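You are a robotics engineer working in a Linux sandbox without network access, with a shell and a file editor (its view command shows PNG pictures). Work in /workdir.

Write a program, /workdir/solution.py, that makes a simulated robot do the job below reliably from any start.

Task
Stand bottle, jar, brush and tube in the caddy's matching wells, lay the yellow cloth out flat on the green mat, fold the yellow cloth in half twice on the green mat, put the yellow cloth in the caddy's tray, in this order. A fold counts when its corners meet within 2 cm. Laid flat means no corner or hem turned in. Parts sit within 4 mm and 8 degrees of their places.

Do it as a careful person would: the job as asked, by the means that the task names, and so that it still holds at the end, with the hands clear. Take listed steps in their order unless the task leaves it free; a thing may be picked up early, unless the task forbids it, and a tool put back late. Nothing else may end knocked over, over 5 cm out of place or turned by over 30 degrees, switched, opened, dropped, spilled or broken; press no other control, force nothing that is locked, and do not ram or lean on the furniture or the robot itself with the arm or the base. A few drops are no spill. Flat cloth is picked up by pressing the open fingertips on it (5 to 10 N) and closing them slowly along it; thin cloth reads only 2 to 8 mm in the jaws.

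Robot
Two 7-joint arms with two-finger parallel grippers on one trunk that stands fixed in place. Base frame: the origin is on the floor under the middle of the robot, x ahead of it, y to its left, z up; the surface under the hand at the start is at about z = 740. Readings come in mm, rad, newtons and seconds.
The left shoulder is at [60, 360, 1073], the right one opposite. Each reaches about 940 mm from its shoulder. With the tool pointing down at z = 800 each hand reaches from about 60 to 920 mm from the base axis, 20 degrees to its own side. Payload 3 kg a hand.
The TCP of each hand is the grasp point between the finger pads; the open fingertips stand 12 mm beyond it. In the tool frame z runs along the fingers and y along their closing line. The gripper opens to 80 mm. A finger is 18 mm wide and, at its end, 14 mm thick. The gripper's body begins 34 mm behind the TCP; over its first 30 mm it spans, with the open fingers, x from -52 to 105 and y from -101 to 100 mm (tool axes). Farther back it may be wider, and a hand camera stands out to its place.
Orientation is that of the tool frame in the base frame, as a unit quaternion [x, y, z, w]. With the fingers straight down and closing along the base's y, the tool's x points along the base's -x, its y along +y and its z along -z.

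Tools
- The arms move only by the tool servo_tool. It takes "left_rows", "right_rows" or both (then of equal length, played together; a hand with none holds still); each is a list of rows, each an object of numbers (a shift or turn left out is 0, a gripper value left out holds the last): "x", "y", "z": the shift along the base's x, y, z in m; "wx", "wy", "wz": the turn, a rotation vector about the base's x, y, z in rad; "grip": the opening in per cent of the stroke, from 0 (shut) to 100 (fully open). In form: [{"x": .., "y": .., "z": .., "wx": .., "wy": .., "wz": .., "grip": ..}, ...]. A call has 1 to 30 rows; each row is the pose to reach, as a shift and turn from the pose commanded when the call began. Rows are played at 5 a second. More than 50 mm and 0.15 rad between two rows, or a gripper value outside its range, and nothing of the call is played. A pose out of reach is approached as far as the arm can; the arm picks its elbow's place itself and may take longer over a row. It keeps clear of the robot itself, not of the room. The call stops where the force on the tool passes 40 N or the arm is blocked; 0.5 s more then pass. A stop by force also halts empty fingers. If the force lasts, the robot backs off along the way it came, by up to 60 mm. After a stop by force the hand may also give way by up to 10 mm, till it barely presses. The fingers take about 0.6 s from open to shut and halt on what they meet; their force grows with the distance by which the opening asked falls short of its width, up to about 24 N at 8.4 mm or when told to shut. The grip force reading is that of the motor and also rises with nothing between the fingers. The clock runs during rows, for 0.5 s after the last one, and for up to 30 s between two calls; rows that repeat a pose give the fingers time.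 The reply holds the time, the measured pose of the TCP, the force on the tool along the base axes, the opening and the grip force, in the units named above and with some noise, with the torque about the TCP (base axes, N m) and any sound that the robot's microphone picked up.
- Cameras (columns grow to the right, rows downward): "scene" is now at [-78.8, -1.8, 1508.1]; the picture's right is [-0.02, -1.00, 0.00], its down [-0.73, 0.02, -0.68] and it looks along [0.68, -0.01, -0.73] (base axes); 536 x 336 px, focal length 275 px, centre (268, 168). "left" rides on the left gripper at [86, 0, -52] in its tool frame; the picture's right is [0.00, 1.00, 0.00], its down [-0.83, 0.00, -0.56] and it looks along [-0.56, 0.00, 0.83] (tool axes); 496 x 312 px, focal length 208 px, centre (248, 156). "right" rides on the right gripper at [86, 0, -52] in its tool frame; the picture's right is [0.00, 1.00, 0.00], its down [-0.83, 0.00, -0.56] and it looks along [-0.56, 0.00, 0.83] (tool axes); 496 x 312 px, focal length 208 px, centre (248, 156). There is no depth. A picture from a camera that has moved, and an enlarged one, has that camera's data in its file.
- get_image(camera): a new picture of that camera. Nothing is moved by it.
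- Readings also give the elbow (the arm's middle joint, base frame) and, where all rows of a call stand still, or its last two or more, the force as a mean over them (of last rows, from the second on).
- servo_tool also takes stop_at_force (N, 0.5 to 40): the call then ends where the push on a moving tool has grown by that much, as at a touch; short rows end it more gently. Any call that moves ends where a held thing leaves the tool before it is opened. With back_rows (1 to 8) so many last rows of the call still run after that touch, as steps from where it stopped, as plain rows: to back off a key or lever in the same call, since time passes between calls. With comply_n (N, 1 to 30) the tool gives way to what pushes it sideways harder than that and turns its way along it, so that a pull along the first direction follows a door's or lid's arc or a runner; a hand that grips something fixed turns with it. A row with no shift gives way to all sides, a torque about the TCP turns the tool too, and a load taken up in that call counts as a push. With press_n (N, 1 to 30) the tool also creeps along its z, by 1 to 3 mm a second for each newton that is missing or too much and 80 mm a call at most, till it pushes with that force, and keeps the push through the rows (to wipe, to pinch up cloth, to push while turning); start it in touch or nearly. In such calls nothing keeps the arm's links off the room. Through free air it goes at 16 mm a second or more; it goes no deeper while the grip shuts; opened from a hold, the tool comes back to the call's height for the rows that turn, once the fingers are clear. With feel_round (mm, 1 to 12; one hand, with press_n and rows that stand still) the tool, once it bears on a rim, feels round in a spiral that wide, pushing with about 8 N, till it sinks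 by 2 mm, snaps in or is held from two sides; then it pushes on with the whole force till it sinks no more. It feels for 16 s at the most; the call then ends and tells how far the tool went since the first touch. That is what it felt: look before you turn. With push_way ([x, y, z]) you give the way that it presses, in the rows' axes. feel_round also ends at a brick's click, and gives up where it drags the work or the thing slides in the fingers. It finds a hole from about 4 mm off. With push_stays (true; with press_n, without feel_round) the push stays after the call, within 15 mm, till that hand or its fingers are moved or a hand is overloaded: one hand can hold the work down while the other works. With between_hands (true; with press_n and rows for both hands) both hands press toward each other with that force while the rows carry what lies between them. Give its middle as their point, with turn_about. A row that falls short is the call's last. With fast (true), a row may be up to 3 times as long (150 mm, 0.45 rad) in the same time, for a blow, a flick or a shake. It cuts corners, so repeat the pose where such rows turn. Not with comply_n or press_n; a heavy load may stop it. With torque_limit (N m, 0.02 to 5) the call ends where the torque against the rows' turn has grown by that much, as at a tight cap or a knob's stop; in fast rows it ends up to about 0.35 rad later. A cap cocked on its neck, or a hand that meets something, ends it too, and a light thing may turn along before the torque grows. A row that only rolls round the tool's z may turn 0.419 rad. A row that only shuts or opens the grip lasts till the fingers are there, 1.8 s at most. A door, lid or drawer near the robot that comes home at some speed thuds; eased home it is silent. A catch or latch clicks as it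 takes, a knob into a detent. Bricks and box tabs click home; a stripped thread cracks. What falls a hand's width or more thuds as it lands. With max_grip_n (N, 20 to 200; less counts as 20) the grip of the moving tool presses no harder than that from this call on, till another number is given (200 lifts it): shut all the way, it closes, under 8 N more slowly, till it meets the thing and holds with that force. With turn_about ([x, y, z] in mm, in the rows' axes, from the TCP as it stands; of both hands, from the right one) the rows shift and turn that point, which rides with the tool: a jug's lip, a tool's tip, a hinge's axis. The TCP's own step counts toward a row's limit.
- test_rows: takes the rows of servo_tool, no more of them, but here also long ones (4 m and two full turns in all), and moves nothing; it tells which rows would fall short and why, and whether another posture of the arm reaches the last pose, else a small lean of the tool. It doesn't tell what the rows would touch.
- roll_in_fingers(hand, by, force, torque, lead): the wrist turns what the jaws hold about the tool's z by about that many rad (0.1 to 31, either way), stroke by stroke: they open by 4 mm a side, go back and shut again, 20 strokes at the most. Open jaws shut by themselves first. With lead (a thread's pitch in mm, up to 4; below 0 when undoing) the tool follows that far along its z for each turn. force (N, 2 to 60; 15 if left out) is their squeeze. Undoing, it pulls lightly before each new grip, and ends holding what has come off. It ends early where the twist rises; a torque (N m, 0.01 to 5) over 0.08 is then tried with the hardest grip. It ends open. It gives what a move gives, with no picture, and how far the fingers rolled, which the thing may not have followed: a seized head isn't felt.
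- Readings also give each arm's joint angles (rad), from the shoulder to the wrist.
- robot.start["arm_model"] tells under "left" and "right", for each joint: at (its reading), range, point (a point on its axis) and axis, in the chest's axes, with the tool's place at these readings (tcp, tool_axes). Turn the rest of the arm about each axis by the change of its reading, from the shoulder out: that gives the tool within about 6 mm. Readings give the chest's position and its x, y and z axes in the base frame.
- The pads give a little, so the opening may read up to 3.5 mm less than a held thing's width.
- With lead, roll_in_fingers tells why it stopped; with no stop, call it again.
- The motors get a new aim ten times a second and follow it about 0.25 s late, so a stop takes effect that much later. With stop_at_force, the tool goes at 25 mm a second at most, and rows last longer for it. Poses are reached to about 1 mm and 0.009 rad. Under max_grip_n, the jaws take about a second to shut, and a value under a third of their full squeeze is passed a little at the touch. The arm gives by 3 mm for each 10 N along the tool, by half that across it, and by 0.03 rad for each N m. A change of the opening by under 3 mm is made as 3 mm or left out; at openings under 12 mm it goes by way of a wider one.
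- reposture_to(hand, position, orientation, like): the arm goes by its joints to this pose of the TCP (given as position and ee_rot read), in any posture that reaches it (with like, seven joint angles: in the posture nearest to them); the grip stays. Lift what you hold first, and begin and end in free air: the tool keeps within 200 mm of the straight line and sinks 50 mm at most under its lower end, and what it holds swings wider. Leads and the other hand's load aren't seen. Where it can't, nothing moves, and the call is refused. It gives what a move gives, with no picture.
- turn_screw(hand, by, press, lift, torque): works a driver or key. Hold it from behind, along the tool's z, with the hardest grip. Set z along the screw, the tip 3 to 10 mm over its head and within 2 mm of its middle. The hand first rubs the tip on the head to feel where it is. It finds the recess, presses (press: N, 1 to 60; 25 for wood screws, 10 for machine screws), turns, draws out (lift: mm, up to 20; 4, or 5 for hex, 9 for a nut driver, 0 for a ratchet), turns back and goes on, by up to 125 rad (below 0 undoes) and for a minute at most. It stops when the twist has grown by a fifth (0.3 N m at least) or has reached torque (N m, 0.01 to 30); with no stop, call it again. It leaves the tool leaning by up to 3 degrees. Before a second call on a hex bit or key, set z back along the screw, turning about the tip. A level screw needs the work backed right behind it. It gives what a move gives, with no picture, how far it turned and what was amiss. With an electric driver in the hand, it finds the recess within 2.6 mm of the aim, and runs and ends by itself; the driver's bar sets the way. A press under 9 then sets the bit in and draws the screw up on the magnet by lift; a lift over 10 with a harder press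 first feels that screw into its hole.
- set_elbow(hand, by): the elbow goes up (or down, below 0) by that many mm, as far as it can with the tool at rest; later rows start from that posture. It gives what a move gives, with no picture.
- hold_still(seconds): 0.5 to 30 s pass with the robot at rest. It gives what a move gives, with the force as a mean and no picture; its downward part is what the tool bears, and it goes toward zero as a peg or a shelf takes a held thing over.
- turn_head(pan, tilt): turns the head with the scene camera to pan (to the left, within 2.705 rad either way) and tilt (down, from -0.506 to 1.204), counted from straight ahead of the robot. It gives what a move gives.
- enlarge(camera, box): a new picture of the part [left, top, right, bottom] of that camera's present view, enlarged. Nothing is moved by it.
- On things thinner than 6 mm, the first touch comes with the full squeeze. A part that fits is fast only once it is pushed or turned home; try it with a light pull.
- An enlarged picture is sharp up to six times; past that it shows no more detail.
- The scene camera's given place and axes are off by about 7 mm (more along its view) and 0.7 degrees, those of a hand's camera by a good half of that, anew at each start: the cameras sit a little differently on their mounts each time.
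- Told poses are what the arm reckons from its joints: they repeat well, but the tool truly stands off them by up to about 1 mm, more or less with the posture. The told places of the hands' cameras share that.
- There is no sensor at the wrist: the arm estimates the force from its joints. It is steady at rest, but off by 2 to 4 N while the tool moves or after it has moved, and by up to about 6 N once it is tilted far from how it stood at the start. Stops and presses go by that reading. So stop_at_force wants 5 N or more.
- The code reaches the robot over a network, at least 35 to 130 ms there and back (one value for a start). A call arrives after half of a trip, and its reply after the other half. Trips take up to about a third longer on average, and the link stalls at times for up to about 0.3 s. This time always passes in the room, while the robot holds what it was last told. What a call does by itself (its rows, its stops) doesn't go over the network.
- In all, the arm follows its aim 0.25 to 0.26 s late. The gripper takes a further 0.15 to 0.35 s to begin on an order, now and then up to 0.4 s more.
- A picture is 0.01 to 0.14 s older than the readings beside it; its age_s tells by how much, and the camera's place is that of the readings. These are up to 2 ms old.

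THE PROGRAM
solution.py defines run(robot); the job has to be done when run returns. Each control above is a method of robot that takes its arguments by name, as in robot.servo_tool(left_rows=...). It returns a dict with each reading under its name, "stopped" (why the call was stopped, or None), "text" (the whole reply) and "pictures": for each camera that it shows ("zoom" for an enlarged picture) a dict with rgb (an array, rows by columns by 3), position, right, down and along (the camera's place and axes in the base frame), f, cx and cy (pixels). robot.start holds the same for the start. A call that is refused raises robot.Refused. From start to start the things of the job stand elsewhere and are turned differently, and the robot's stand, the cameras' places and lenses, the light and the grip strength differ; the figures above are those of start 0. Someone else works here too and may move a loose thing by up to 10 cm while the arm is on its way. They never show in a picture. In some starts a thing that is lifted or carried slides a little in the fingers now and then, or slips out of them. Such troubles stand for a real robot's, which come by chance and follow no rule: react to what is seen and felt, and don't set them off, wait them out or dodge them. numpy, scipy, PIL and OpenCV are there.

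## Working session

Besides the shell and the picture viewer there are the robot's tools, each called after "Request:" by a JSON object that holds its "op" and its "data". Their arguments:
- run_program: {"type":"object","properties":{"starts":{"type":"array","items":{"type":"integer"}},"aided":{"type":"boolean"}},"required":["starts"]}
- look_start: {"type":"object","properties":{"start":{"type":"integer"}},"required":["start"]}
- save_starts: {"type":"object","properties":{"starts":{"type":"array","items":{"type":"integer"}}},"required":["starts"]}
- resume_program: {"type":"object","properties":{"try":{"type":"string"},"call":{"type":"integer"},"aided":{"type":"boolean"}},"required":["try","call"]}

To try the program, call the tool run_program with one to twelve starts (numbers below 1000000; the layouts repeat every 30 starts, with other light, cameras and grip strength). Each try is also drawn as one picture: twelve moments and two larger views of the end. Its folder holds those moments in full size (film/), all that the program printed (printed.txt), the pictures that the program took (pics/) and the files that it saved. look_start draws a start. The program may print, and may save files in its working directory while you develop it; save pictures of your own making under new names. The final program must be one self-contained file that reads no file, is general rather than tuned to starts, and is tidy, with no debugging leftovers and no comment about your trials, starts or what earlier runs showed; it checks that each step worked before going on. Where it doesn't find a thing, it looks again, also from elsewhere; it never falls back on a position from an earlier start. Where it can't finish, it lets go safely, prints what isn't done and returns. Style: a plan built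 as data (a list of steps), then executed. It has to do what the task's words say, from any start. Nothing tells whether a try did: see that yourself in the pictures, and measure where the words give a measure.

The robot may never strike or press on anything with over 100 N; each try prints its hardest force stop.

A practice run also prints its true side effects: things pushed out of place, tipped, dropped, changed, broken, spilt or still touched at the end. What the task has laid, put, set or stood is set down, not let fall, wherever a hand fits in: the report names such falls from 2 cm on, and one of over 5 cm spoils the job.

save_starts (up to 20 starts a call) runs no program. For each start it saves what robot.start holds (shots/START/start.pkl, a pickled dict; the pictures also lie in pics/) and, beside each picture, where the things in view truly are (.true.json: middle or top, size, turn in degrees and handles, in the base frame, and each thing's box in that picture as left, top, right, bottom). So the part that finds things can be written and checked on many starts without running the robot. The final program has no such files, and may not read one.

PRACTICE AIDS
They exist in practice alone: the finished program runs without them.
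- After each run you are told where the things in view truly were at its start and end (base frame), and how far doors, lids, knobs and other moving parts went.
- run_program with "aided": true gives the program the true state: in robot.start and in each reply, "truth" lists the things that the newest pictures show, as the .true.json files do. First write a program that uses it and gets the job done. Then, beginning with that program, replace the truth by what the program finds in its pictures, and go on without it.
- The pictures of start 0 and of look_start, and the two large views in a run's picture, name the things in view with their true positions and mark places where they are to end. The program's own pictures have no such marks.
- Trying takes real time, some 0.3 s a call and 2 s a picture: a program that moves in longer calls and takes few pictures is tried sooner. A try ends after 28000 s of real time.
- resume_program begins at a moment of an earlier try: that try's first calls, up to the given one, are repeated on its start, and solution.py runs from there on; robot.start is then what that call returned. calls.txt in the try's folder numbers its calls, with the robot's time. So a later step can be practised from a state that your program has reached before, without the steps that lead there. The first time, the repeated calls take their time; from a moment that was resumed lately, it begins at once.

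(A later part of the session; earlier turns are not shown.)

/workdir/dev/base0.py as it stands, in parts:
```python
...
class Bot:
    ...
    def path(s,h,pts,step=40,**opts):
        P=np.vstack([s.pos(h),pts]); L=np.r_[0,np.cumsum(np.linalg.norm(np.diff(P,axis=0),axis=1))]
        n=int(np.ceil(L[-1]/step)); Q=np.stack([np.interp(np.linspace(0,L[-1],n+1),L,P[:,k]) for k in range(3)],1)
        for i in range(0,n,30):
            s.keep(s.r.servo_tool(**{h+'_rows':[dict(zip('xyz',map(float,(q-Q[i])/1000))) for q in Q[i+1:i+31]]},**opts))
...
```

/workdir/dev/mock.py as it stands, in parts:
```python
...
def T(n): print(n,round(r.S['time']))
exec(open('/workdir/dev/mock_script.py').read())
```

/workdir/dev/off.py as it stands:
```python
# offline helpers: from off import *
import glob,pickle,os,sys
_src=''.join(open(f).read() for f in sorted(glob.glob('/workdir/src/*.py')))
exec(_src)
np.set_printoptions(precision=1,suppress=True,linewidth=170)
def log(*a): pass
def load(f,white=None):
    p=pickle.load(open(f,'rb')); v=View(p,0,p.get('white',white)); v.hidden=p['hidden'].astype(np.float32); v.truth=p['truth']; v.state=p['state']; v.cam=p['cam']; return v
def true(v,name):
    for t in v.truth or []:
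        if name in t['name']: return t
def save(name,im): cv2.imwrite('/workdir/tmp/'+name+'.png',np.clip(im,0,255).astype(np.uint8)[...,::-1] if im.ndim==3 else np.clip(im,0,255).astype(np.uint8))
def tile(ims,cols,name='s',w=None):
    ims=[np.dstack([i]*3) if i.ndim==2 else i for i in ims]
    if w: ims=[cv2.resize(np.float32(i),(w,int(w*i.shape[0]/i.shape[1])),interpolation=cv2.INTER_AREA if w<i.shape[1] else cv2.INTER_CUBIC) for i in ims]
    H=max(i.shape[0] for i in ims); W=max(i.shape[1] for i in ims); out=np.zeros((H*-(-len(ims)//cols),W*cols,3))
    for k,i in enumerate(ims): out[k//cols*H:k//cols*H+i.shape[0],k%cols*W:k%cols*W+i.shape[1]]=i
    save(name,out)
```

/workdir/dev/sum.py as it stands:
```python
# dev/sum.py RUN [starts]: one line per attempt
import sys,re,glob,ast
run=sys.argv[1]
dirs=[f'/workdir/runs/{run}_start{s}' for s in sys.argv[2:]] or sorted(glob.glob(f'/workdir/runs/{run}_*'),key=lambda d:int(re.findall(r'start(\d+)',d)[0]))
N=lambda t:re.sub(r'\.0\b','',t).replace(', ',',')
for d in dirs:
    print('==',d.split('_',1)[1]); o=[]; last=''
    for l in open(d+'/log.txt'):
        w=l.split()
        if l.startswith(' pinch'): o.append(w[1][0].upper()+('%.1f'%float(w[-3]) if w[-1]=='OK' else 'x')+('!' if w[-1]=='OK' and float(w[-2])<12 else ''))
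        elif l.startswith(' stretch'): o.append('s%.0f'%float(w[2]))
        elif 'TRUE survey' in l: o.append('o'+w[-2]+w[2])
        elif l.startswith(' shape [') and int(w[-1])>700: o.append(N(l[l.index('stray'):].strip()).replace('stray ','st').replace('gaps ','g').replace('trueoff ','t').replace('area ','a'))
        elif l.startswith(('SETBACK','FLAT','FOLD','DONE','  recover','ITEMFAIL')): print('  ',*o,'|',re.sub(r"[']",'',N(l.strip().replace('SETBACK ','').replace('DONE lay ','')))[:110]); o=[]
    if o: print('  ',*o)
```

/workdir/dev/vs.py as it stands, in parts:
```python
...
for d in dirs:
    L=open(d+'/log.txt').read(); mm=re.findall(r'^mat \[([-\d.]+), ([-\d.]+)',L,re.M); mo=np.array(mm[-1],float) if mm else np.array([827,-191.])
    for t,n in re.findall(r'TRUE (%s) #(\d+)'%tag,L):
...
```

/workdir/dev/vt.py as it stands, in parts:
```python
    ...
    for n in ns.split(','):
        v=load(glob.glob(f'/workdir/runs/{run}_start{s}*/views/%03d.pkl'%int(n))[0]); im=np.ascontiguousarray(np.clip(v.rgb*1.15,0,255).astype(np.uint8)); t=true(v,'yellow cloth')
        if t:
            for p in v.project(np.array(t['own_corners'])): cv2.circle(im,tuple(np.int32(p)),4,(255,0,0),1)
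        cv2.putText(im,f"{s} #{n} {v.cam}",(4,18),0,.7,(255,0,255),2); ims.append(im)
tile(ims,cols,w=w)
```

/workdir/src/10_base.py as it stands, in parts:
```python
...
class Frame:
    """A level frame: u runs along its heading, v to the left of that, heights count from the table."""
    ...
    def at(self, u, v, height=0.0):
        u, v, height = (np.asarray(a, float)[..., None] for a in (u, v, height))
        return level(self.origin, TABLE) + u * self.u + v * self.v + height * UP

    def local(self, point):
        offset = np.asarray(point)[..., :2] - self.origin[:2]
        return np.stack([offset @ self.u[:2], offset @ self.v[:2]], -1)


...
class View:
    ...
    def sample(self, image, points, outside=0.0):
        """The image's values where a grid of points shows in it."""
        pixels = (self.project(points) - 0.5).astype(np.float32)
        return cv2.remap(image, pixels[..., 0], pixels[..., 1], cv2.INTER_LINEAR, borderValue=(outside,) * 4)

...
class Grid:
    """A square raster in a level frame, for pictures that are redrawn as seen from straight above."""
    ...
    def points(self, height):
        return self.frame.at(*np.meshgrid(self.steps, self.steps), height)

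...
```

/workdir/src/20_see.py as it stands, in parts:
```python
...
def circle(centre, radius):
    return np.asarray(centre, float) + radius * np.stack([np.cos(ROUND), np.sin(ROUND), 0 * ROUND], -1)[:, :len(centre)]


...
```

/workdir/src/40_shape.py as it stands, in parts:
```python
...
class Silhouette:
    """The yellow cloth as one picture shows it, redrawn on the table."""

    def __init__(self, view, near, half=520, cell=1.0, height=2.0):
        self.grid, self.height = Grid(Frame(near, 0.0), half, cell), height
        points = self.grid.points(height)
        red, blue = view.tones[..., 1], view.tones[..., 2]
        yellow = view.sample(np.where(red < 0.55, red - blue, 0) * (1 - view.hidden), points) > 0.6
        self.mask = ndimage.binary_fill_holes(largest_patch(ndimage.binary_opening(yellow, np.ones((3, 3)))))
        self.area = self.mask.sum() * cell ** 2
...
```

```bash
cd /workdir && python dev/sum.py 021
```

```text
== start0
   o0.21#8 R2.0 L2.4 s329 Rx R2.4 s230 o0.91#18 st26 g[3,14,7,6] t[35,16,8,10] a794 | 124.4
   L2.0 R3.0 s226 o0.9#23 st40 g[7,2,47,6] t[3,20,93,8] a791 | 164
   Lx R3.2 L2.2 s225 o0.93#29 st36 g[9,0,50,5] t[13,12,80,7] a818 | 213.6
   Lx R2.8 L2.2 s226 o0.94#35 st33 g[6,5,41,2] t[9,3,73,4] a817 | 265.9
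   Lx R2.8 L2.2 s227 o0.96#41 st30 g[6,1,42,4] t[14,4,68,6] a841 | 313.7
   L2.2 R2.8 s237 o0.95#46 st26 g[8,1,38,5] t[11,4,62,6] a853 | 351.1
== start1
   o0.21#8 R10.4 R2.2 L2.8 s325 Rx R2.4 s243 o0.84#18 st17 g[3,15,4,11] t[21,17,9,23] a745 | 137.1
   L1.6 R3.2 s232 o0.96#23 st10 g[11,12,1,1] t[9,14,8,5] a841 | 177.7
   L2.4 Rx R2.0 s231 o0.97#29 st15 g[3,20,6,4] t[0,21,7,9] a846 | 229.4
   L2.0 R2.4 s242 o0.99#34 st6 g[7,1,4,7] t[5,3,19,3] a863 | 272.2
   | FLAT 272.2
   Lx R2.4 | 291.6 an arm fell short of its aim [fold_once,take_edge,travel]
== start3
   o0.21#8 R1.9 L3.5 s295 R1.9 s225 o0.72#17 | 117.3
   R3.0 R2.2 L2.6 s340 R2.1 s241 o0.7#26 | 226.3
   Rx R2.6 L2.6 s323 R1.9 s232 o0.67#35 | 336.2
== start8
   o0.21#8 R2.0 L2.2 s300 Rx R2.2 s195 | 107.8 the hands do not hold two neighbouring corners [spread,lay_flat]
   o0.41#18 R2.6 L2.6 s364 R2.0 s239 o0.84#27 st54 g[1,6,9,10] t[55,7,6,8] a726 | 222.3
   | 226.1 the cloth is no longer where it lay [take_edge]
   o0.84#32 st55 g[1,7,8,10] t[55,7,6,8] a725 | 236.8 the cloth is no longer where it lay [take_edge]
   o0.84#37 st53 g[1,7,7,10] t[54,7,6,8] a725 | 246.8 the cloth is no longer where it lay [take_edge]
   o0.84#42 st54 g[1,7,7,10] t[55,7,6,8] a726 | 256.7 the cloth is no longer where it lay [take_edge]
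   o0.84#47 st53 g[1,7,8,10] t[54,7,6,8] a725 | 266.3 the cloth is no longer where it lay [take_edge]
   o0.84#52 st52 g[1,7,8,9] t[54,7,6,9] a726 | 276.2 the cloth is no longer where it lay [take_edge]
   o0.84#57 st53 g[1,7,8,9] t[54,7,6,8] a725 | 286.2 the cloth is no longer where it lay [take_edge]
   o0.84#62 st53 g[1,7,8,10] t[54,7,6,8] a725 | 297.6 the cloth is no longer where it lay [take_edge]
   o0.84#67 st53 g[1,7,8,10] t[54,7,6,9] a725 | 308 the cloth is no longer where it lay [take_edge]
   o0.84#72 st53 g[1,7,9,10] t[54,7,6,8] a725 | 320.4 the cloth is no longer where it lay [take_edge]
   o0.84#77 st53 g[1,7,8,10] t[54,8,5,8] a724 | 332.3 the cloth is no longer where it lay [take_edge]
   o0.84#82 st53 g[1,7,8,10] t[54,7,5,8] a724
== start9
   o0.21#8 R2.3 L2.1 s322 R1.9 s236 o0.91#17 st29 g[4,3,11,5] t[1,29,8,7] a795 | 115.5
   | 120.5 the cloth is no longer where it lay [take_edge]
   o0.91#22 st29 g[3,2,10,5] t[1,29,7,6] a793 | 132.1 the cloth is no longer where it lay [take_edge]
   o0.91#27 st29 g[4,3,10,5] t[1,29,8,6] a795 | 142.9 the cloth is no longer where it lay [take_edge]
   o0.91#32 st30 g[4,2,11,5] t[1,30,8,6] a794 | 153.4 the cloth is no longer where it lay [take_edge]
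   o0.91#37 st29 g[4,2,11,5] t[1,29,7,6] a794 L2.3 R2.1 s238 o0.97#42 st5 g[5,2,7,3] t[4,3,5,3] a845 | 202.5
   | FLAT 202.5
   L2.3 R1.9 s244 o0.48#53 | FOLD1 248.1 [10,14,281,286,292,298]
   | 254.8 stopped in row 19 (left hand): the arm was blocked (arm near the other [fold_again,take_edge,travel]
   o0.48#56 R1.9 L1.9 s366 R2.1 s241 o0.47#65 | 361.7
== start10
   o0.21#8 R1.9 L2.4 s304 R1.9 s212 o0.59#17 | 114.7
   R1.9 L1.9 s338 Rx R3.1 s249 o0.61#27 | 221.1
   R1.9 L2.2 s373 R1.9 s243 o0.95#36 st9 g[2,0,5,3] t[1,6,5,4] a826 | 320
   | FLAT 320
   L2.2 R2.4 s238 o0.47#47 | FOLD1 369.9 [9,32,272,277,294,298]
   L2.2 R2.4 | 391.3 an arm fell short of its aim [fold_again,swing_round,move]
   o0.3#52
== start11
   o0.21#8 R1.8 L2.4 s292 R2.1 s188 | 97 the hands do not hold two neighbouring corners [spread,lay_flat]
   o0.32#17 R3.0 R2.4 | 156.1 a tip of the cloth lies out of reach [spread,take_tip]
   o0.22#22 R2.1 Lx L2.4 s342 R2.4 s226 o0.64#32 | 284.6
   R2.1 Lx L4.2 s258 R2.4 s299 | 373.4 the hands do not hold two neighbouring corners [spread,lay_flat]
   o0.42#42
== start12
   o0.21#8 R2.3 L2.5 s295 R2.1 s223 o0.81#17 | 112.3
   R1.9 L2.9 s333 Rx R2.3 s238 o0.76#27 | 220.4
   R1.9 L2.5 s316 R2.1 s238 o0.95#36 st11 g[4,13,12,4] t[5,15,8,12] a831 | 316.6
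   L2.1 R2.1 s239 o0.87#41 st25 g[15,3,6,15] t[16,2,15,37] a774 | 358.6
== start14
   o0.21#8 R2.1 L2.3 s287 Rx R2.3 s222 o0.52#18 | 130.1
   R1.9 L2.5 s371 R2.1 s240 o0.75#27 | 227.1
   Rx R2.3 L2.5 s334 Rx R2.5 s228 o0.91#37 st17 g[5,5,9,22] t[11,13,7,38] a799 | 346.2
== start17
   o0.21#8 R2.4 L3.8 s307 R1.8 s240 o0.73#17 | 112.9
   Rx R2.4 L3.8 s316 | 181.5 a tip of the cloth lies out of reach [spread,take_tip]
   o0.36#26 R1.8 L5.2 s309 | 252.2 a tip of the cloth lies out of reach [spread,take_tip]
   o0.38#34 R2.4 L3.8 s299 | 325 a tip of the cloth lies out of reach [spread,take_tip]
   o0.44#42
```

```bash
cd /workdir && cat > dev/vo.py <<'EOF'
# dev/vo.py RUN cols width half[:u:v] start:n,n ...  top-down redraws with true corners
import sys,re; sys.path.insert(0,'/workdir/dev')
from off import *
run,cols,w=sys.argv[1],int(sys.argv[2]),int(sys.argv[3]); o=[*map(float,sys.argv[4].split(':'))]; ims=[]
for a in sys.argv[5:]:
    s,ns=a.split(':'); d=glob.glob(f'/workdir/runs/{run}_start{s}')[0]
    mo=np.array(re.findall(r'^mat \[([-\d.]+), ([-\d.]+)',open(d+'/log.txt').read(),re.M)[-1],float)
    for n in ns.split(','):
        v=load(d+'/views/%03d.pkl'%int(n)); t=true(v,'yellow cloth')
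        F=Frame(Frame(mo,-np.pi/4).at(*o[1:3]) if len(o)>1 else np.array(t['centre']),-np.pi/4); k=2*o[0]/w
        im=np.ascontiguousarray(np.clip(v.sample(v.rgb,Grid(F,o[0],k).points(2))[::-1]*1.2,0,255).astype(np.uint8))
        if t:
            for p in F.local(np.array(t['own_corners'])): cv2.circle(im,(int((p[0]+o[0])/k),int((o[0]-p[1])/k)),3,(255,0,0),1)
        cv2.putText(im,f"{s} #{n}",(4,16),0,.55,(255,0,255),2); ims.append(im)
tile(ims,cols,w=w)
EOF
python dev/vo.py 021 6 280 200:-140:-10 0:18,23,29,46 1:18,34 3:17,26,35 8:27 9:17,42 10:17,27 12:17,27,36,41 14:18,27,37 17:17 9:53 10:47
```

```text
(no output)
```

View /workdir/tmp/s.png

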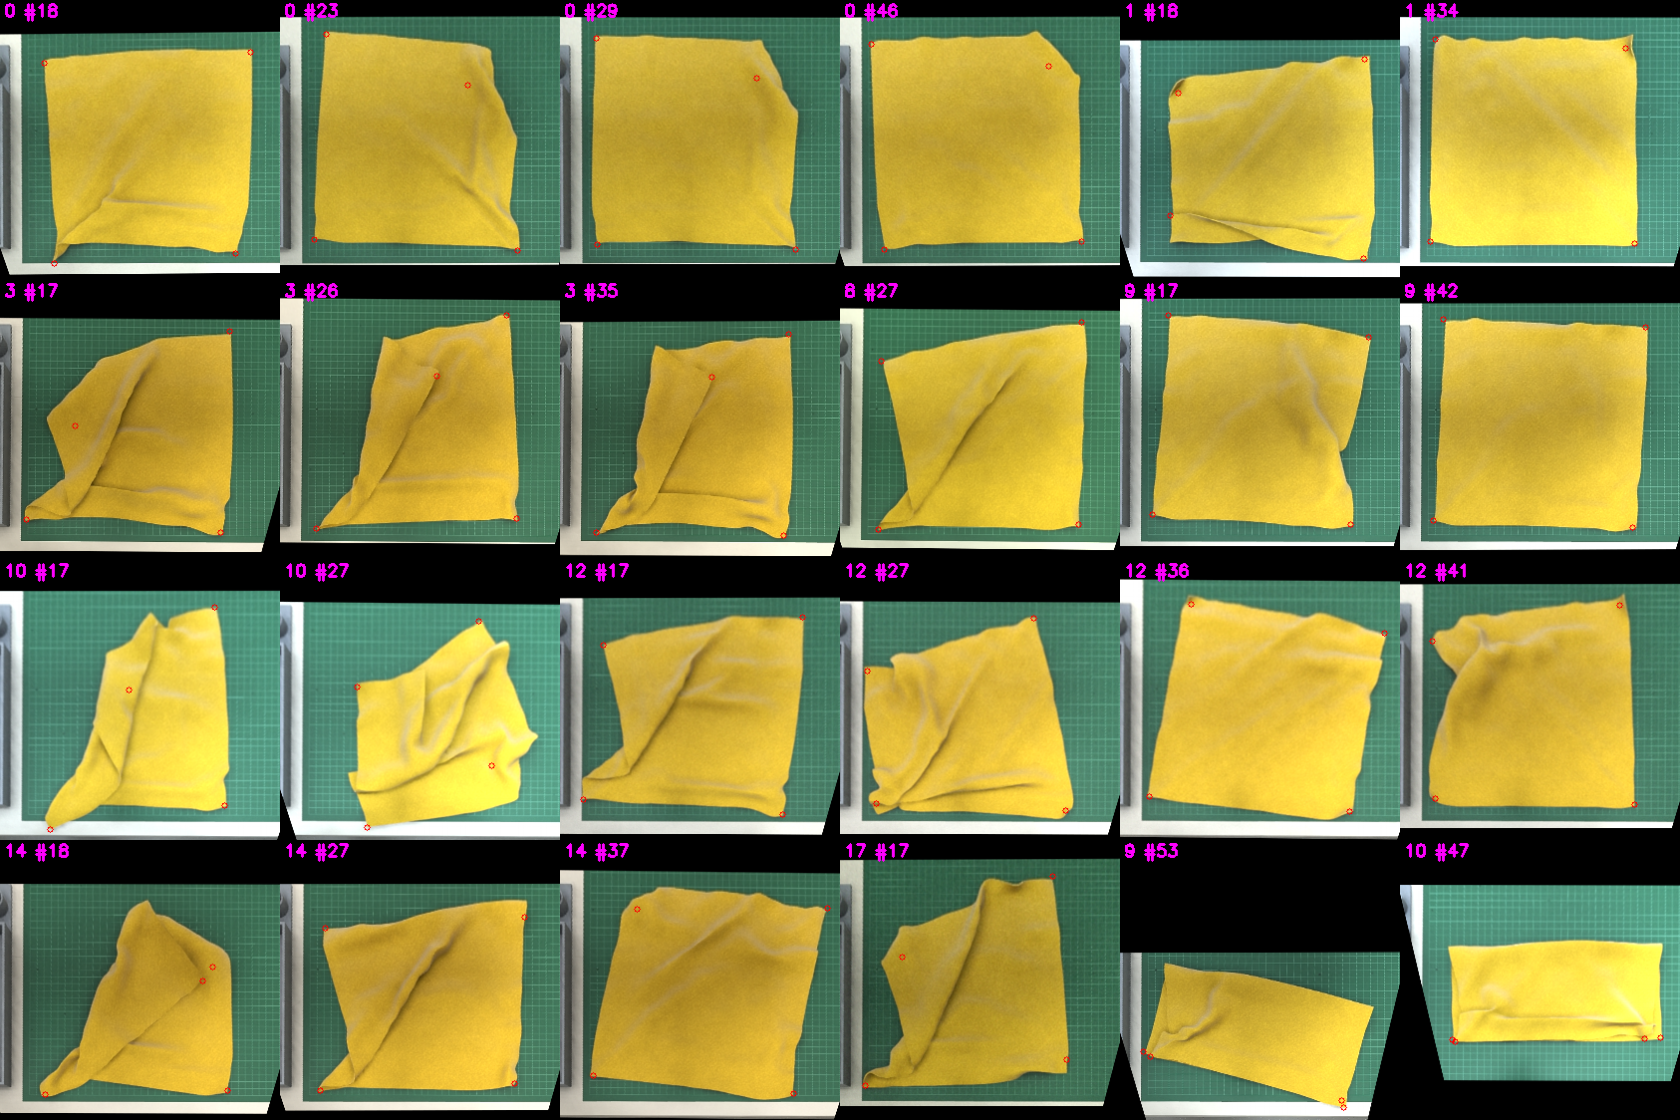

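```bash
cd /workdir && tail -7 runs/021_start1/log.txt | cut -c1-260; tail -5 runs/021_start1/trace.txt | cut -c1-200; echo; grep -A24 "^FLAT" runs/021_start9/log.txt | grep -v take_edge | cut -c1-200; echo;  grep -A28 "^FLAT" runs/021_start10/log.txt | grep -v take_edge| cut -c1-230; grep -B3 -A2 "passed its" runs/021_start10/trace.txt | cut -c1-220; grep " tip" runs/021_start17/log.txt | tr '\n' ';'
```

```text
  TRUE take_edge #36 [[-289, 134, 1], [-297, -157, 6], [-4, -159, 5], [-16, 121, 21]] 0.99 21.0
 pinch left 290.3 [-274.7, -140.4] 40.0 lean -0.24 z 15.7 w 0.0 10.3 MISS
 pinch right 290.3 [-24.7, -140.1] 40.0 lean 0.12 z 14.7 w 2.4 23.7 OK
TEXT 291.6 left hand out of reach, approached as far as the arm can: row 1 (row 1: the arm would meet the other arm; short by 36.0 mm and 0.0 rad)
SETBACK 291.6 an arm fell short of its aim ['fold_once', 'take_edge', 'travel']
  TRUE setback #37 [[-298, 119, 1], [-283, -174, 5], [-11, -157, 26], [-20, 110, 21]] 0.91 26.0
TEXT 293.0 left hand out of reach, approached as far as the arm can: row 1 (row 1: the arm would meet the other arm; short by 45.0 mm and 0.0 rad)
288.4 2 {'press_n': 10.0, 'max_grip_n': 20} l [536.0, -30.0, 755.9] F[4.6, -0.5, 8.6] w0.0 g10.4 r [715.2, -201.5, 754.7] F[-0.5, 2.3, 10.4] w2.4 g23.8 
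289.4 2  l [534.0, -28.1, 760.0] F[1.8, -0.3, 0.0] w0.0 g10.9 r [714.4, -202.5, 758.9] F[0.9, -0.1, 0.3] w2.4 g23.5 
290.3 2 {'max_grip_n': 200} l [534.1, -28.1, 760.2] F[1.8, -0.4, 0.1] w0.0 g10.3 r [714.4, -202.5, 759.1] F[0.7, -0.1, 0.5] w2.4 g23.7 
291.6 3  l [533.9, -28.1, 764.7] F[1.6, 0.5, -0.4] w60.0 g0.0 
293.0 13  l [533.9, -28.2, 764.7] F[1.5, 0.6, -0.4] w80.0 g0.1 

FLAT 202.5
 pinch left 216.9 [-268.6, -138.8] 40.0 lean -0.12 z 15.3 w 2.3 18.6 OK
 pinch right 216.9 [-24.8, -148.5] 40.0 lean 0.12 z 14.4 w 1.9 41.2 OK
STOP 222.2 stopped in row 8 (right hand): the force on the tool changed by as much as was asked; the 
 stretch 222.2 244.02
  TRUE double #45 [[-276, -104, 46], [-6, -109, 55], [-23, -168, 1], [-308, -98, 1]] 0.52 55.0
  TRUE double #46 [[-276, -104, 46], [-6, -109, 55], [-23, -168, 1], [-308, -98, 1]] 0.52 55.0
 lower [-304.8, -106.8] [-16.5, -165.5]
  TRUE double #47 [[-293, -112, 39], [-30, -175, 48], [-30, -185, 1], [-308, -98, 1]] 0.47 48.0
  TRUE double #48 [[-293, -112, 39], [-30, -175, 48], [-30, -185, 1], [-308, -98, 1]] 0.47 48.0
 lower [-304.5, -106.5] [-22.2, -180.0]
  TRUE landed #49 [[-293, -103, 11], [-36, -182, 16], [-37, -180, 1], [-308, -96, 1]] 0.47 19.0
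  TRUE released #50 [[-296, -121, 8], [-19, -193, 5], [-23, -184, 2], [-306, -114, 1]] 0.48 18.0
  TRUE released #51 [[-296, -121, 8], [-19, -193, 5], [-23, -184, 2], [-306, -114, 1]] 0.48 18.0
  TRUE survey #53 [[-296, -121, 8], [-19, -193, 5], [-23, -184, 2], [-306, -114, 1]] 0.48 18.0
 shape [[-302.0, -114.0], [-20.0, -191.0], [22.0, -43.0], [-270.0, 19.0]] sides [292.0, 153.0, 299.0, 137.0] stray 9 gaps [1.0, 1.0, 6.0, 7.0] trueoff [5.0, 3.0, 148.0, 137.0] area 429
FOLD1 248.1 [10.0, 14.0, 281.0, 286.0, 292.0, 298.0]
STOP 254.8 stopped in row 19 (left hand): the arm was blocked (arm near the other arm); the commanded
  TRUE setback #54 [[-296, -121, 8], [-19, -193, 5], [-23, -184, 2], [-306, -114, 1]] 0.48 18.0
  TRUE survey #56 [[-296, -121, 8], [-19, -193, 5], [-23, -184, 2], [-306, -114, 1]] 0.48 18.0
 shape [[-302.0, -114.0], [-19.0, -191.0], [22.0, -43.0], [-270.0, 19.0]] sides [292.0, 154.0, 298.0, 137.0] stray 9 gaps [1.0, 1.0, 6.0, 7.0] trueoff [5.0, 2.0, 148.0, 138.0] area 429
 pinch right 274.6 [-80.8, -170.1] 42.0 lean 0.0 z 14.2 w 1.9 18.9 OK

FLAT 320.0
 pinch left 336.1 [-272.9, -130.5] 40.0 lean 0.12 z 14.2 w 2.2 35.8 OK
 pinch right 336.1 [-29.2, -151.8] 40.0 lean 0.12 z 14.5 w 2.4 35.7 OK
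STOP 341.1 stopped in row 6 (right hand): the force on the tool changed by as much as was asked; the 
 stretch 341.1 237.87
  TRUE double #39 [[-268, -111, 49], [-14, -105, 59], [25, -97, 4], [-266, -103, 1]] 0.46 59.0
  TRUE double #40 [[-268, -111, 49], [-14, -105, 59], [25, -97, 4], [-266, -103, 1]] 0.46 59.0
 lower [-267.1, -102.9] [22.5, -102.2]
  TRUE double #41 [[-250, -115, 43], [4, -109, 51], [27, -104, 5], [-264, -102, 1]] 0.45 51.0
  TRUE double #42 [[-250, -115, 43], [4, -109, 51], [27, -104, 5], [-264, -102, 1]] 0.45 51.0
 lower [-264.4, -102.4] [25.2, -106.9]
  TRUE landed #43 [[-246, -106, 15], [5, -104, 22], [31, -99, 6], [-263, -104, 1]] 0.46 23.0
  TRUE released #44 [[-260, -101, 7], [11, -95, 26], [34, -93, 4], [-265, -97, 1]] 0.47 26.0
  TRUE released #45 [[-260, -101, 7], [11, -95, 26], [34, -93, 4], [-265, -97, 1]] 0.47 26.0
  TRUE survey #47 [[-260, -101, 7], [11, -95, 26], [34, -93, 4], [-265, -97, 1]] 0.47 26.0
 shape [[-264.0, -98.0], [35.0, -98.0], [29.0, 51.0], [-267.0, 33.0]] sides [299.0, 149.0, 297.0, 131.0] stray 11 gaps [2.0, 4.0, 11.0, 2.0] trueoff [1.0, 5.0, 144.0, 130.0] area 416
FOLD1 369.9 [9.0, 32.0, 272.0, 277.0, 294.0, 298.0]
 pinch left 385.6 [-232.5, 3.6] 40.0 lean 0.26 z 16.1 w 2.2 36.0 OK
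 pinch right 385.6 [-231.6, -85.9] 40.0 lean 0.26 z 16.4 w 2.4 35.9 OK
TEXT 391.3 left hand out of reach, approached as far as the arm can: row 21 (row 21: the arm would meet the other arm; short by 5.0 mm and 0.052 rad)
SETBACK 391.3 an arm fell short of its aim ['fold_again', 'swing_round', 'move']
  TRUE setback #50 [[-123, -157, 275], [-123, -132, 46], [-201, -141, 1], [-268, -163, 165]] 0.12 303.0
TEXT 395.7 left hand out of reach, approached as far as the arm can: row 6 (row 6: the arm would meet the other arm; short by 5.0 mm and 0.0 rad)
  TRUE survey #52 [[-88, -26, 7], [-100, 86, 5], [-166, 52, 1], [-233, -98, 1]] 0.3 41.0
 shape [[-266.0, -103.0], [-88.0, -46.0], [-100.0, 79.0], [-248.0, 110.0]] sides [186.0, 125.0, 151.0, 213.0] stray 16 gaps [25.0, 5.0, 2.0, 13.0] trueoff [33.0, 20.0, 7.0, 100.0] area 273
208.7 7 {'fast': True} l [565.4, -75.9, 795.6] F[3.1, -1.3, 0.4] w2.2 g35.6 r [735.9, -250.1, 794.8] F[-0.9, 4.0, 0.9] w3.1 g36.2 
210.4 6  l [552.9, -89.7, 760.4] F[3.3, -0.4, 1.6] w2.2 g36.2 r [725.3, -263.1, 760.2] F[-1.2, 2.9, 1.4] w3.1 g35.9 
212.2 6 {'press_n': 6.0} l [553.1, -89.2, 754.8] F[1.1, -1.1, 3.8] w2.2 g35.5 r [725.1, -262.1, 755.8] F[-1.2, 1.6, 5.3] w3.1 g35.9 
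213.7 8 {'press_n': 6.0} l [543.7, -90.8, 753.0] F[0.4, 2.6, 1.0] w30.5 g0.0 r [722.9, -272.8, 755.0] F[0.9, 1.1, 1.4] w34.1 g0.0 stopped in row 5 (left hand): the force on the tool passed its limit at 40 N (the readings
215.1 3  l [544.0, -90.7, 798.1] F[0.2, 1.9, -1.6] w30.5 g0.1 r [722.6, -273.4, 799.9] F[0.3, 0.1, 0.2] w34.1 g0.0 
218.8 15  l [449.1, 400.5, 1050.0] F[0.4, 1.6, -1.6] w79.9 g0.1 r [480.5, -449.4, 1049.9] F[1.7, 0.5, -0.3] w79.7 g0.0 
 tip [-156.7, -2.7] 86 205; tip [-157.2, -3.0] 87 205; tip [-244.4, -25.2] 174 198; tip [-242.4, -25.8] 176 199; tip [-194.6, -9.2] 85 226; tip [-195.2, -8.9] 85 227; tip [-145.1, 1.3] -171 182; tip [-189.0, 41.3] 151 132;SETBACK 181.5 a tip of the cloth lies out of reach ['spread', 'take_tip']; tip [-193.8, 23.1] 56 249; tip [-197.2, 19.9] 53 248; tip [-184.1, 51.3] 176 122;SETBACK 252.2 a tip of the cloth lies out of reach ['spread', 'take_tip']; tip [-114.2, 36.8] 71 218; tip [-117.7, 34.1] 72 217; tip [-240.8, 12.4] 167 160;SETBACK 325.0 a tip of the cloth lies out of reach ['spread', 'take_tip'];
```

```bash
cd /workdir && wc -l src/*.py && cat src/00*.py src/10_base.py 2>/dev/null
```

```text
  359 src/10_base.py
  193 src/20_see.py
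  239 src/30_items.py
  139 src/40_shape.py
  319 src/50_cloth.py
 1249 total
"""Stands four things in a caddy's wells, then spreads a cloth on a mat, folds it twice and lays it in the tray.

Lengths are in mm and angles in rad, in the base frame. A pose is (x, y, z, lean x, lean y, yaw): the fingers
point down, are turned by the yaw (0: closing along y, camera towards the robot) and then lean that way.
"""
from contextlib import suppress
from dataclasses import dataclass, replace
from functools import cached_property

import cv2
import numpy as np
from scipy import ndimage, optimize
from scipy.spatial.transform import Rotation

LEFT, RIGHT = "left", "right"
HANDS = (LEFT, RIGHT)
OTHER = {LEFT: RIGHT, RIGHT: LEFT}
UP = np.array([0.0, 0.0, 1.0])
TABLE = 740.0
FINGERTIP = 12.0
STROKE = 80.0
SHOULDER = {LEFT: np.array([60.0, 360.0, 1073.0]), RIGHT: np.array([60.0, -360.0, 1073.0])}
PARKING = {LEFT: (450.0, 400.0, 1050.0), RIGHT: (480.0, -450.0, 1050.0)}
YAW_RANGE = {LEFT: (-3.45, 1.9), RIGHT: (-1.9, 3.45)}
FINGERS_DOWN = Rotation.from_quat([0, 1, 0, 0])


class Setback(Exception):
    """A step went otherwise than meant; it may be tried again."""


# ---------------------------------------------------------------- geometry

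def unit(vector):
    return np.asarray(vector, float) / np.linalg.norm(vector)


def heading(vector):
    return float(np.arctan2(vector[1], vector[0]))


def towards(angle):
    return np.array([np.cos(angle), np.sin(angle), 0.0])


def wrapped(angle):
    return (angle + np.pi) % (2 * np.pi) - np.pi


def level(point, z):
    return np.array([point[0], point[1], z], float)


def apart(a, b):
    """The distance of two points as seen from above."""
    return float(np.hypot(a[0] - b[0], a[1] - b[1]))


def pose(point, yaw, lean=0.0, lean_heading=0.0):
    return np.r_[point, lean * towards(lean_heading)[:2], yaw]


def shifted(p, shift):
    return np.r_[p[:3] + shift, p[3:]]


def rotation(p):
    return Rotation.from_rotvec([p[4], -p[3], 0]) * Rotation.from_euler("z", p[5]) * FINGERS_DOWN


def bearing(hand, point):
    return heading(np.asarray(point)[:2] - SHOULDER[hand][:2])


def within_reach(hand, p):
    """The wrist lies 207 mm behind the TCP and 88 mm to its side, at most 700 mm from the shoulder."""
    axis = rotation(p).apply(UP)
    arm = p[:3] - 207 * axis - SHOULDER[hand]
    along = arm @ axis
    return np.hypot(np.linalg.norm(arm - along * axis) - 88, along) < 700


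def reaching(hand, p):
    """The pose, with the fingers leant away from the shoulder as little as the arm needs to get there."""
    for lean in np.arange(0, 1.2, 0.03):
        leant = p + pose(np.zeros(3), 0.0, lean, bearing(hand, p))
        if within_reach(hand, leant):
            return leant
    raise Setback(f"a place is beyond the reach of the {hand} hand")


def yaw_choices(hand, point, yaw, period=2 * np.pi):
    """The turns that equal the yaw up to the period and that the wrist can make at this point."""
    low, high = bearing(hand, point) + np.array(YAW_RANGE[hand])
    return [y for y in yaw + period * np.arange(-5, 6) if low <= y <= high]


@dataclass
class Frame:
    """A level frame: u runs along its heading, v to the left of that, heights count from the table."""
    origin: np.ndarray
    angle: float

    @property
    def u(self):
        return towards(self.angle)

    @property
    def v(self):
        return towards(self.angle + np.pi / 2)

    def at(self, u, v, height=0.0):
        u, v, height = (np.asarray(a, float)[..., None] for a in (u, v, height))
        return level(self.origin, TABLE) + u * self.u + v * self.v + height * UP

    def local(self, point):
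        offset = np.asarray(point)[..., :2] - self.origin[:2]
        return np.stack([offset @ self.u[:2], offset @ self.v[:2]], -1)


# ---------------------------------------------------------------- arms

class Arms:
    """Moves the hands along paths of poses and keeps the newest readings."""

    def __init__(self, robot):
        self.robot = robot
        self.readings = robot.start
        self.yaw = {hand: 0.0 for hand in HANDS}
        self.grip_limit = 200

    def position(self, hand):
        return np.array(self.readings[f"{hand}_position"], float)

    def rotation(self, hand):
        return Rotation.from_quat(self.readings[f"{hand}_ee_rot"])

    def width(self, hand):
        return self.readings[f"{hand}_gripper_width"]

    def squeeze(self, hand):
        return self.readings[f"{hand}_grip_force"]

    def force(self, hand):
        return np.array(self.readings[f"{hand}_wrist_force"], float)

    def height(self, hand):
        return self.position(hand)[2] - TABLE

    def span(self):
        return apart(*map(self.position, HANDS))

    def holds(self, hand):
        return self.width(hand) > 0.7 and self.squeeze(hand) > 2

    def pose(self, hand):
        axis = self.rotation(hand).apply(UP)
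        p = pose(self.position(hand), 0.0, np.arccos(np.clip(-axis[2], -1, 1)), heading(axis))
        upright = Rotation.from_rotvec([-p[4], p[3], 0]) * self.rotation(hand) * FINGERS_DOWN.inv()
        p[5] = self.yaw[hand] + wrapped(upright.as_rotvec()[2] - self.yaw[hand])
        return p

    def play(self, rows, **options):
        """One call of servo_tool; gives the reason of a stop, or None."""
        self.readings = self.robot.servo_tool(**{f"{hand}_rows": r for hand, r in rows.items()}, **options)
        trace(self, rows, options)  #D
        return self.readings["stopped"]

    def jaws(self, openings, **options):
        """Goes through the openings (mm; one or a list for each hand) without moving the arms."""
        return self.play({hand: [{"grip": float(100 * w / STROKE)} for w in np.atleast_1d(widths)]
                          for hand, widths in openings.items()}, **options)

    def rest(self, seconds):
        self.readings = self.robot.hold_still(seconds=seconds)

    def move(self, paths, step=45.0, gently=False, dwell=0, opening=None, may_stop=False, **options):
        """Leads each hand through its poses, by at most step mm a row. Gives the reason of a stop, or None."""
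        ways = {hand: np.vstack([self.pose(hand), np.atleast_2d(path)]) for hand, path in paths.items()}
        costs = np.max([[self._rows_needed(a, b, step) for a, b in zip(way, way[1:])] for way in ways.values()], 0)
        marks = np.r_[0, np.cumsum(costs)]
        count = int(np.ceil(marks[-1])) + (3 if gently else 0)
        speeds = np.minimum(np.minimum(np.arange(count) + 1, count - np.arange(count)), 4 if gently else 1)
        times = marks[-1] * np.r_[0, np.cumsum(speeds) / speeds.sum(), [1] * dwell]
        samples = {hand: np.stack([np.interp(times, marks, column) for column in way.T], 1)
                   for hand, way in ways.items()}
        return self.follow(samples, opening, may_stop, **options)

    def follow(self, samples, opening=None, may_stop=False, **options):
        """Plays one row for each pose but the first, which is where the hand stands."""
        for first in range(0, max(map(len, samples.values())) - 1, 30):
            parts = {hand: np.array(poses[first:first + 31]) for hand, poses in samples.items()}
            stop = self.play({hand: [self._row(poses[0], p, (opening or {}).get(hand)) for p in poses[1:]]
                              for hand, poses in parts.items()}, **options)
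            for hand, poses in parts.items():
                self._follow_yaw(hand, poses)
            if stop and may_stop:
                return stop
            if stop or not all(self._is_at(hand, poses[-1]) for hand, poses in parts.items()):
                raise Setback(stop or "an arm fell short of its aim")
        return None

    def shift(self, hands, shift, **options):
        return self.move({hand: shifted(self.pose(hand), shift) for hand in hands}, **options)

    def _is_at(self, hand, p):
        turn = (self.rotation(hand) * rotation(p).inv()).magnitude()
        return np.linalg.norm(self.position(hand) - p[:3]) < 12 and turn < 0.1

    def _follow_yaw(self, hand, poses):
        misfits = [np.linalg.norm(p[:3] - self.position(hand))
                   + 300 * (self.rotation(hand) * rotation(p).inv()).magnitude() for p in poses]
        self.yaw[hand] = poses[int(np.argmin(misfits)), 5]

    @staticmethod
    def _rows_needed(a, b, step):
        turn = 20 * max((rotation(p + (b - a) / 20) * rotation(p).inv()).magnitude() for p in (a, (a + b) / 2, b))
        return max(np.linalg.norm(b[:3] - a[:3]) / step, turn / 0.14, 1e-3)

    @staticmethod
    def _row(start, p, opening):
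        change = np.r_[(p[:3] - start[:3]) / 1000, (rotation(p) * rotation(start).inv()).as_rotvec()]
        row = dict(zip(("x", "y", "z", "wx", "wy", "wz"), map(float, change)))
        if opening is not None:
            row["grip"] = float(100 * opening / STROKE)
        return row


# ---------------------------------------------------------------- pictures

class View:
    """A picture with its camera."""

    def __init__(self, picture, shift=0.0, white=None):
        self.rgb = np.asarray(picture["rgb"], np.float32)
        self.white = self._brightest_tone() if white is None else white
        self.position = np.array(picture["position"], float) + shift
        self.axes = np.array([picture["right"], picture["down"], picture["along"]], float)
        self.focal = picture["f"]
        self.centre = np.array([picture["cx"], picture["cy"]], float)
        self.hidden = np.zeros(self.rgb.shape[:2], np.float32)

    def _brightest_tone(self):
        light = self.rgb.sum(2)
        low, high = np.percentile(light, [85, 97])
        return np.median(self.rgb[(light >= low) & (light <= high)], 0)

    @cached_property
    def tones(self):
        """Logarithms, against white, of each pixel's lightness, of red over green and of blue over green."""
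        r, g, b = np.moveaxis(np.log((cv2.GaussianBlur(self.rgb, (0, 0), 0.6) + 6) / (self.white + 6)), -1, 0)
        return np.dstack([(r + g + b) / 3, r - g, b - g]).astype(np.float32)

    def likeness(self, tone):
        """How well each pixel fits a tone, from 0 to 1."""
        middle, spread = np.array(tone, np.float32)
        return np.exp(-0.5 * (((self.tones - middle) / spread) ** 2).sum(2))

    def project(self, points):
        seen = (np.asarray(points, float) - self.position) @ self.axes.T
        return self.centre + self.focal * seen[..., :2] / np.maximum(seen[..., 2:], 1.0)

    def rays(self, pixels):
        slopes = (np.asarray(pixels, float) - self.centre) / self.focal
        return np.concatenate([slopes, np.ones_like(slopes[..., :1])], -1) @ self.axes

    def on_level(self, pixels, z):
        rays = self.rays(pixels)
        return self.position + rays * (z - self.position[2]) / rays[..., 2:]

    def sample(self, image, points, outside=0.0):
        """The image's values where a grid of points shows in it."""
        pixels = (self.project(points) - 0.5).astype(np.float32)
        return cv2.remap(image, pixels[..., 0], pixels[..., 1], cv2.INTER_LINEAR, borderValue=(outside,) * 4)

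    def hide(self, points):
        """Marks what lies behind the hull of the points as not shown."""
        if ((points - self.position) @ self.axes[2]).min() > 20:
            cv2.fillConvexPoly(self.hidden, cv2.convexHull(self.project(points).astype(np.int32)), 1.0)

    def shows(self, points):
        return self.sample(self.hidden, points, outside=1.0) < 0.01


class Grid:
    """A square raster in a level frame, for pictures that are redrawn as seen from straight above."""

    def __init__(self, frame, half, cell):
        self.frame, self.cell = frame, cell
        self.steps = np.arange(-half, half + cell / 2, cell)

    def points(self, height):
        return self.frame.at(*np.meshgrid(self.steps, self.steps), height)

    def place(self, column_row, height=0.0):
        u, v = np.moveaxis(self.steps[0] + self.cell * np.asarray(column_row, float), -1, 0)
        return self.frame.at(u, v, height)


class Cameras:
    """Takes pictures, and corrects each hand camera's place by where it sees the finger pads."""

    PADS_APART = 94.0
    PADS_MIDDLE = np.array([-2.6, 0.2, 3.6])

    def __init__(self, arms):
        self.arms = arms
        self.error = {hand: np.zeros(3) for hand in HANDS}
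        self.white = {}

    def look(self, camera, around=None):
        """A picture; enlarged to the given points, if there are any."""
        shift = self.arms.rotation(camera).apply(self.error[camera]) if camera in HANDS else 0.0
        view = View(self.arms.robot.get_image(camera=camera)["pictures"][camera], shift, self.white.get(camera))
        if around is not None:
            pixels, size = view.project(around), view.rgb.shape[1::-1]
            box = np.r_[np.clip(pixels.min(0), 0, np.subtract(size, 20)), np.clip(pixels.max(0), 20, size)]
            reply = self.arms.robot.enlarge(camera=camera, box=[int(b) for b in box])
            view = View(reply["pictures"]["zoom"], shift, view.white)
        for hand in HANDS:
            self._hide_fingers(view, hand)
        keep(self.arms, camera, view)  #D
        return view

    def calibrate(self, hand):
        """The jaws have to be open, before a ground that is lighter than the pads, with the table in view."""
        self.error[hand] = np.zeros(3)
        self.white.pop(hand, None)
        view = self.look(hand)
        light = cv2.GaussianBlur(view.rgb.max(2), (0, 0), 0.7)
        middles, areas = [], []
        for left, right in ((95, 200), (296, 400)):
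            part = light[190:305, left:right]
            dark = ndimage.binary_opening(part < 1.3 * np.percentile(part, 5) + 22, np.ones((3, 3)))
            rows, columns = np.nonzero(largest_patch(dark))
            middles.append([columns.mean() + left + 0.5, rows.mean() + 190.5])
            areas.append(len(rows))
        rays = view.rays(middles)
        seen = view.position + rays.mean(0) * self.PADS_APART / np.linalg.norm(rays[0] - rays[1])
        error = self.PADS_MIDDLE - self.arms.rotation(hand).inv().apply(seen - self.arms.position(hand))
        shapes = np.array(areas) / (middles[1][0] - middles[0][0]) ** 2
        log("error", hand, error, shapes * 1000)  #D
        if np.linalg.norm(error) > 22 or shapes.min() < 0.034 or shapes.max() > 0.05:
            raise Setback(f"the {hand} camera does not show the finger pads clearly")
        self.error[hand], self.white[hand] = error, view.white

    def _hide_fingers(self, view, hand):
        gap = self.arms.width(hand) / 2
        for side in (-1, 1):
            tip = [(x, side * (gap + y), FINGERTIP + 2) for x in (-11, 11) for y in (-2, 17)]
            root = [(x, side * (gap + y), -30) for x in (-20, 24) for y in (-2, 40)]
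            view.hide(self.arms.position(hand) + self.arms.rotation(hand).apply(tip + root))


def largest_patch(mask):
    labels, count = ndimage.label(mask)
    return labels == 1 + np.argmax(np.bincount(labels.ravel(), minlength=2)[1:]) if count else mask
```

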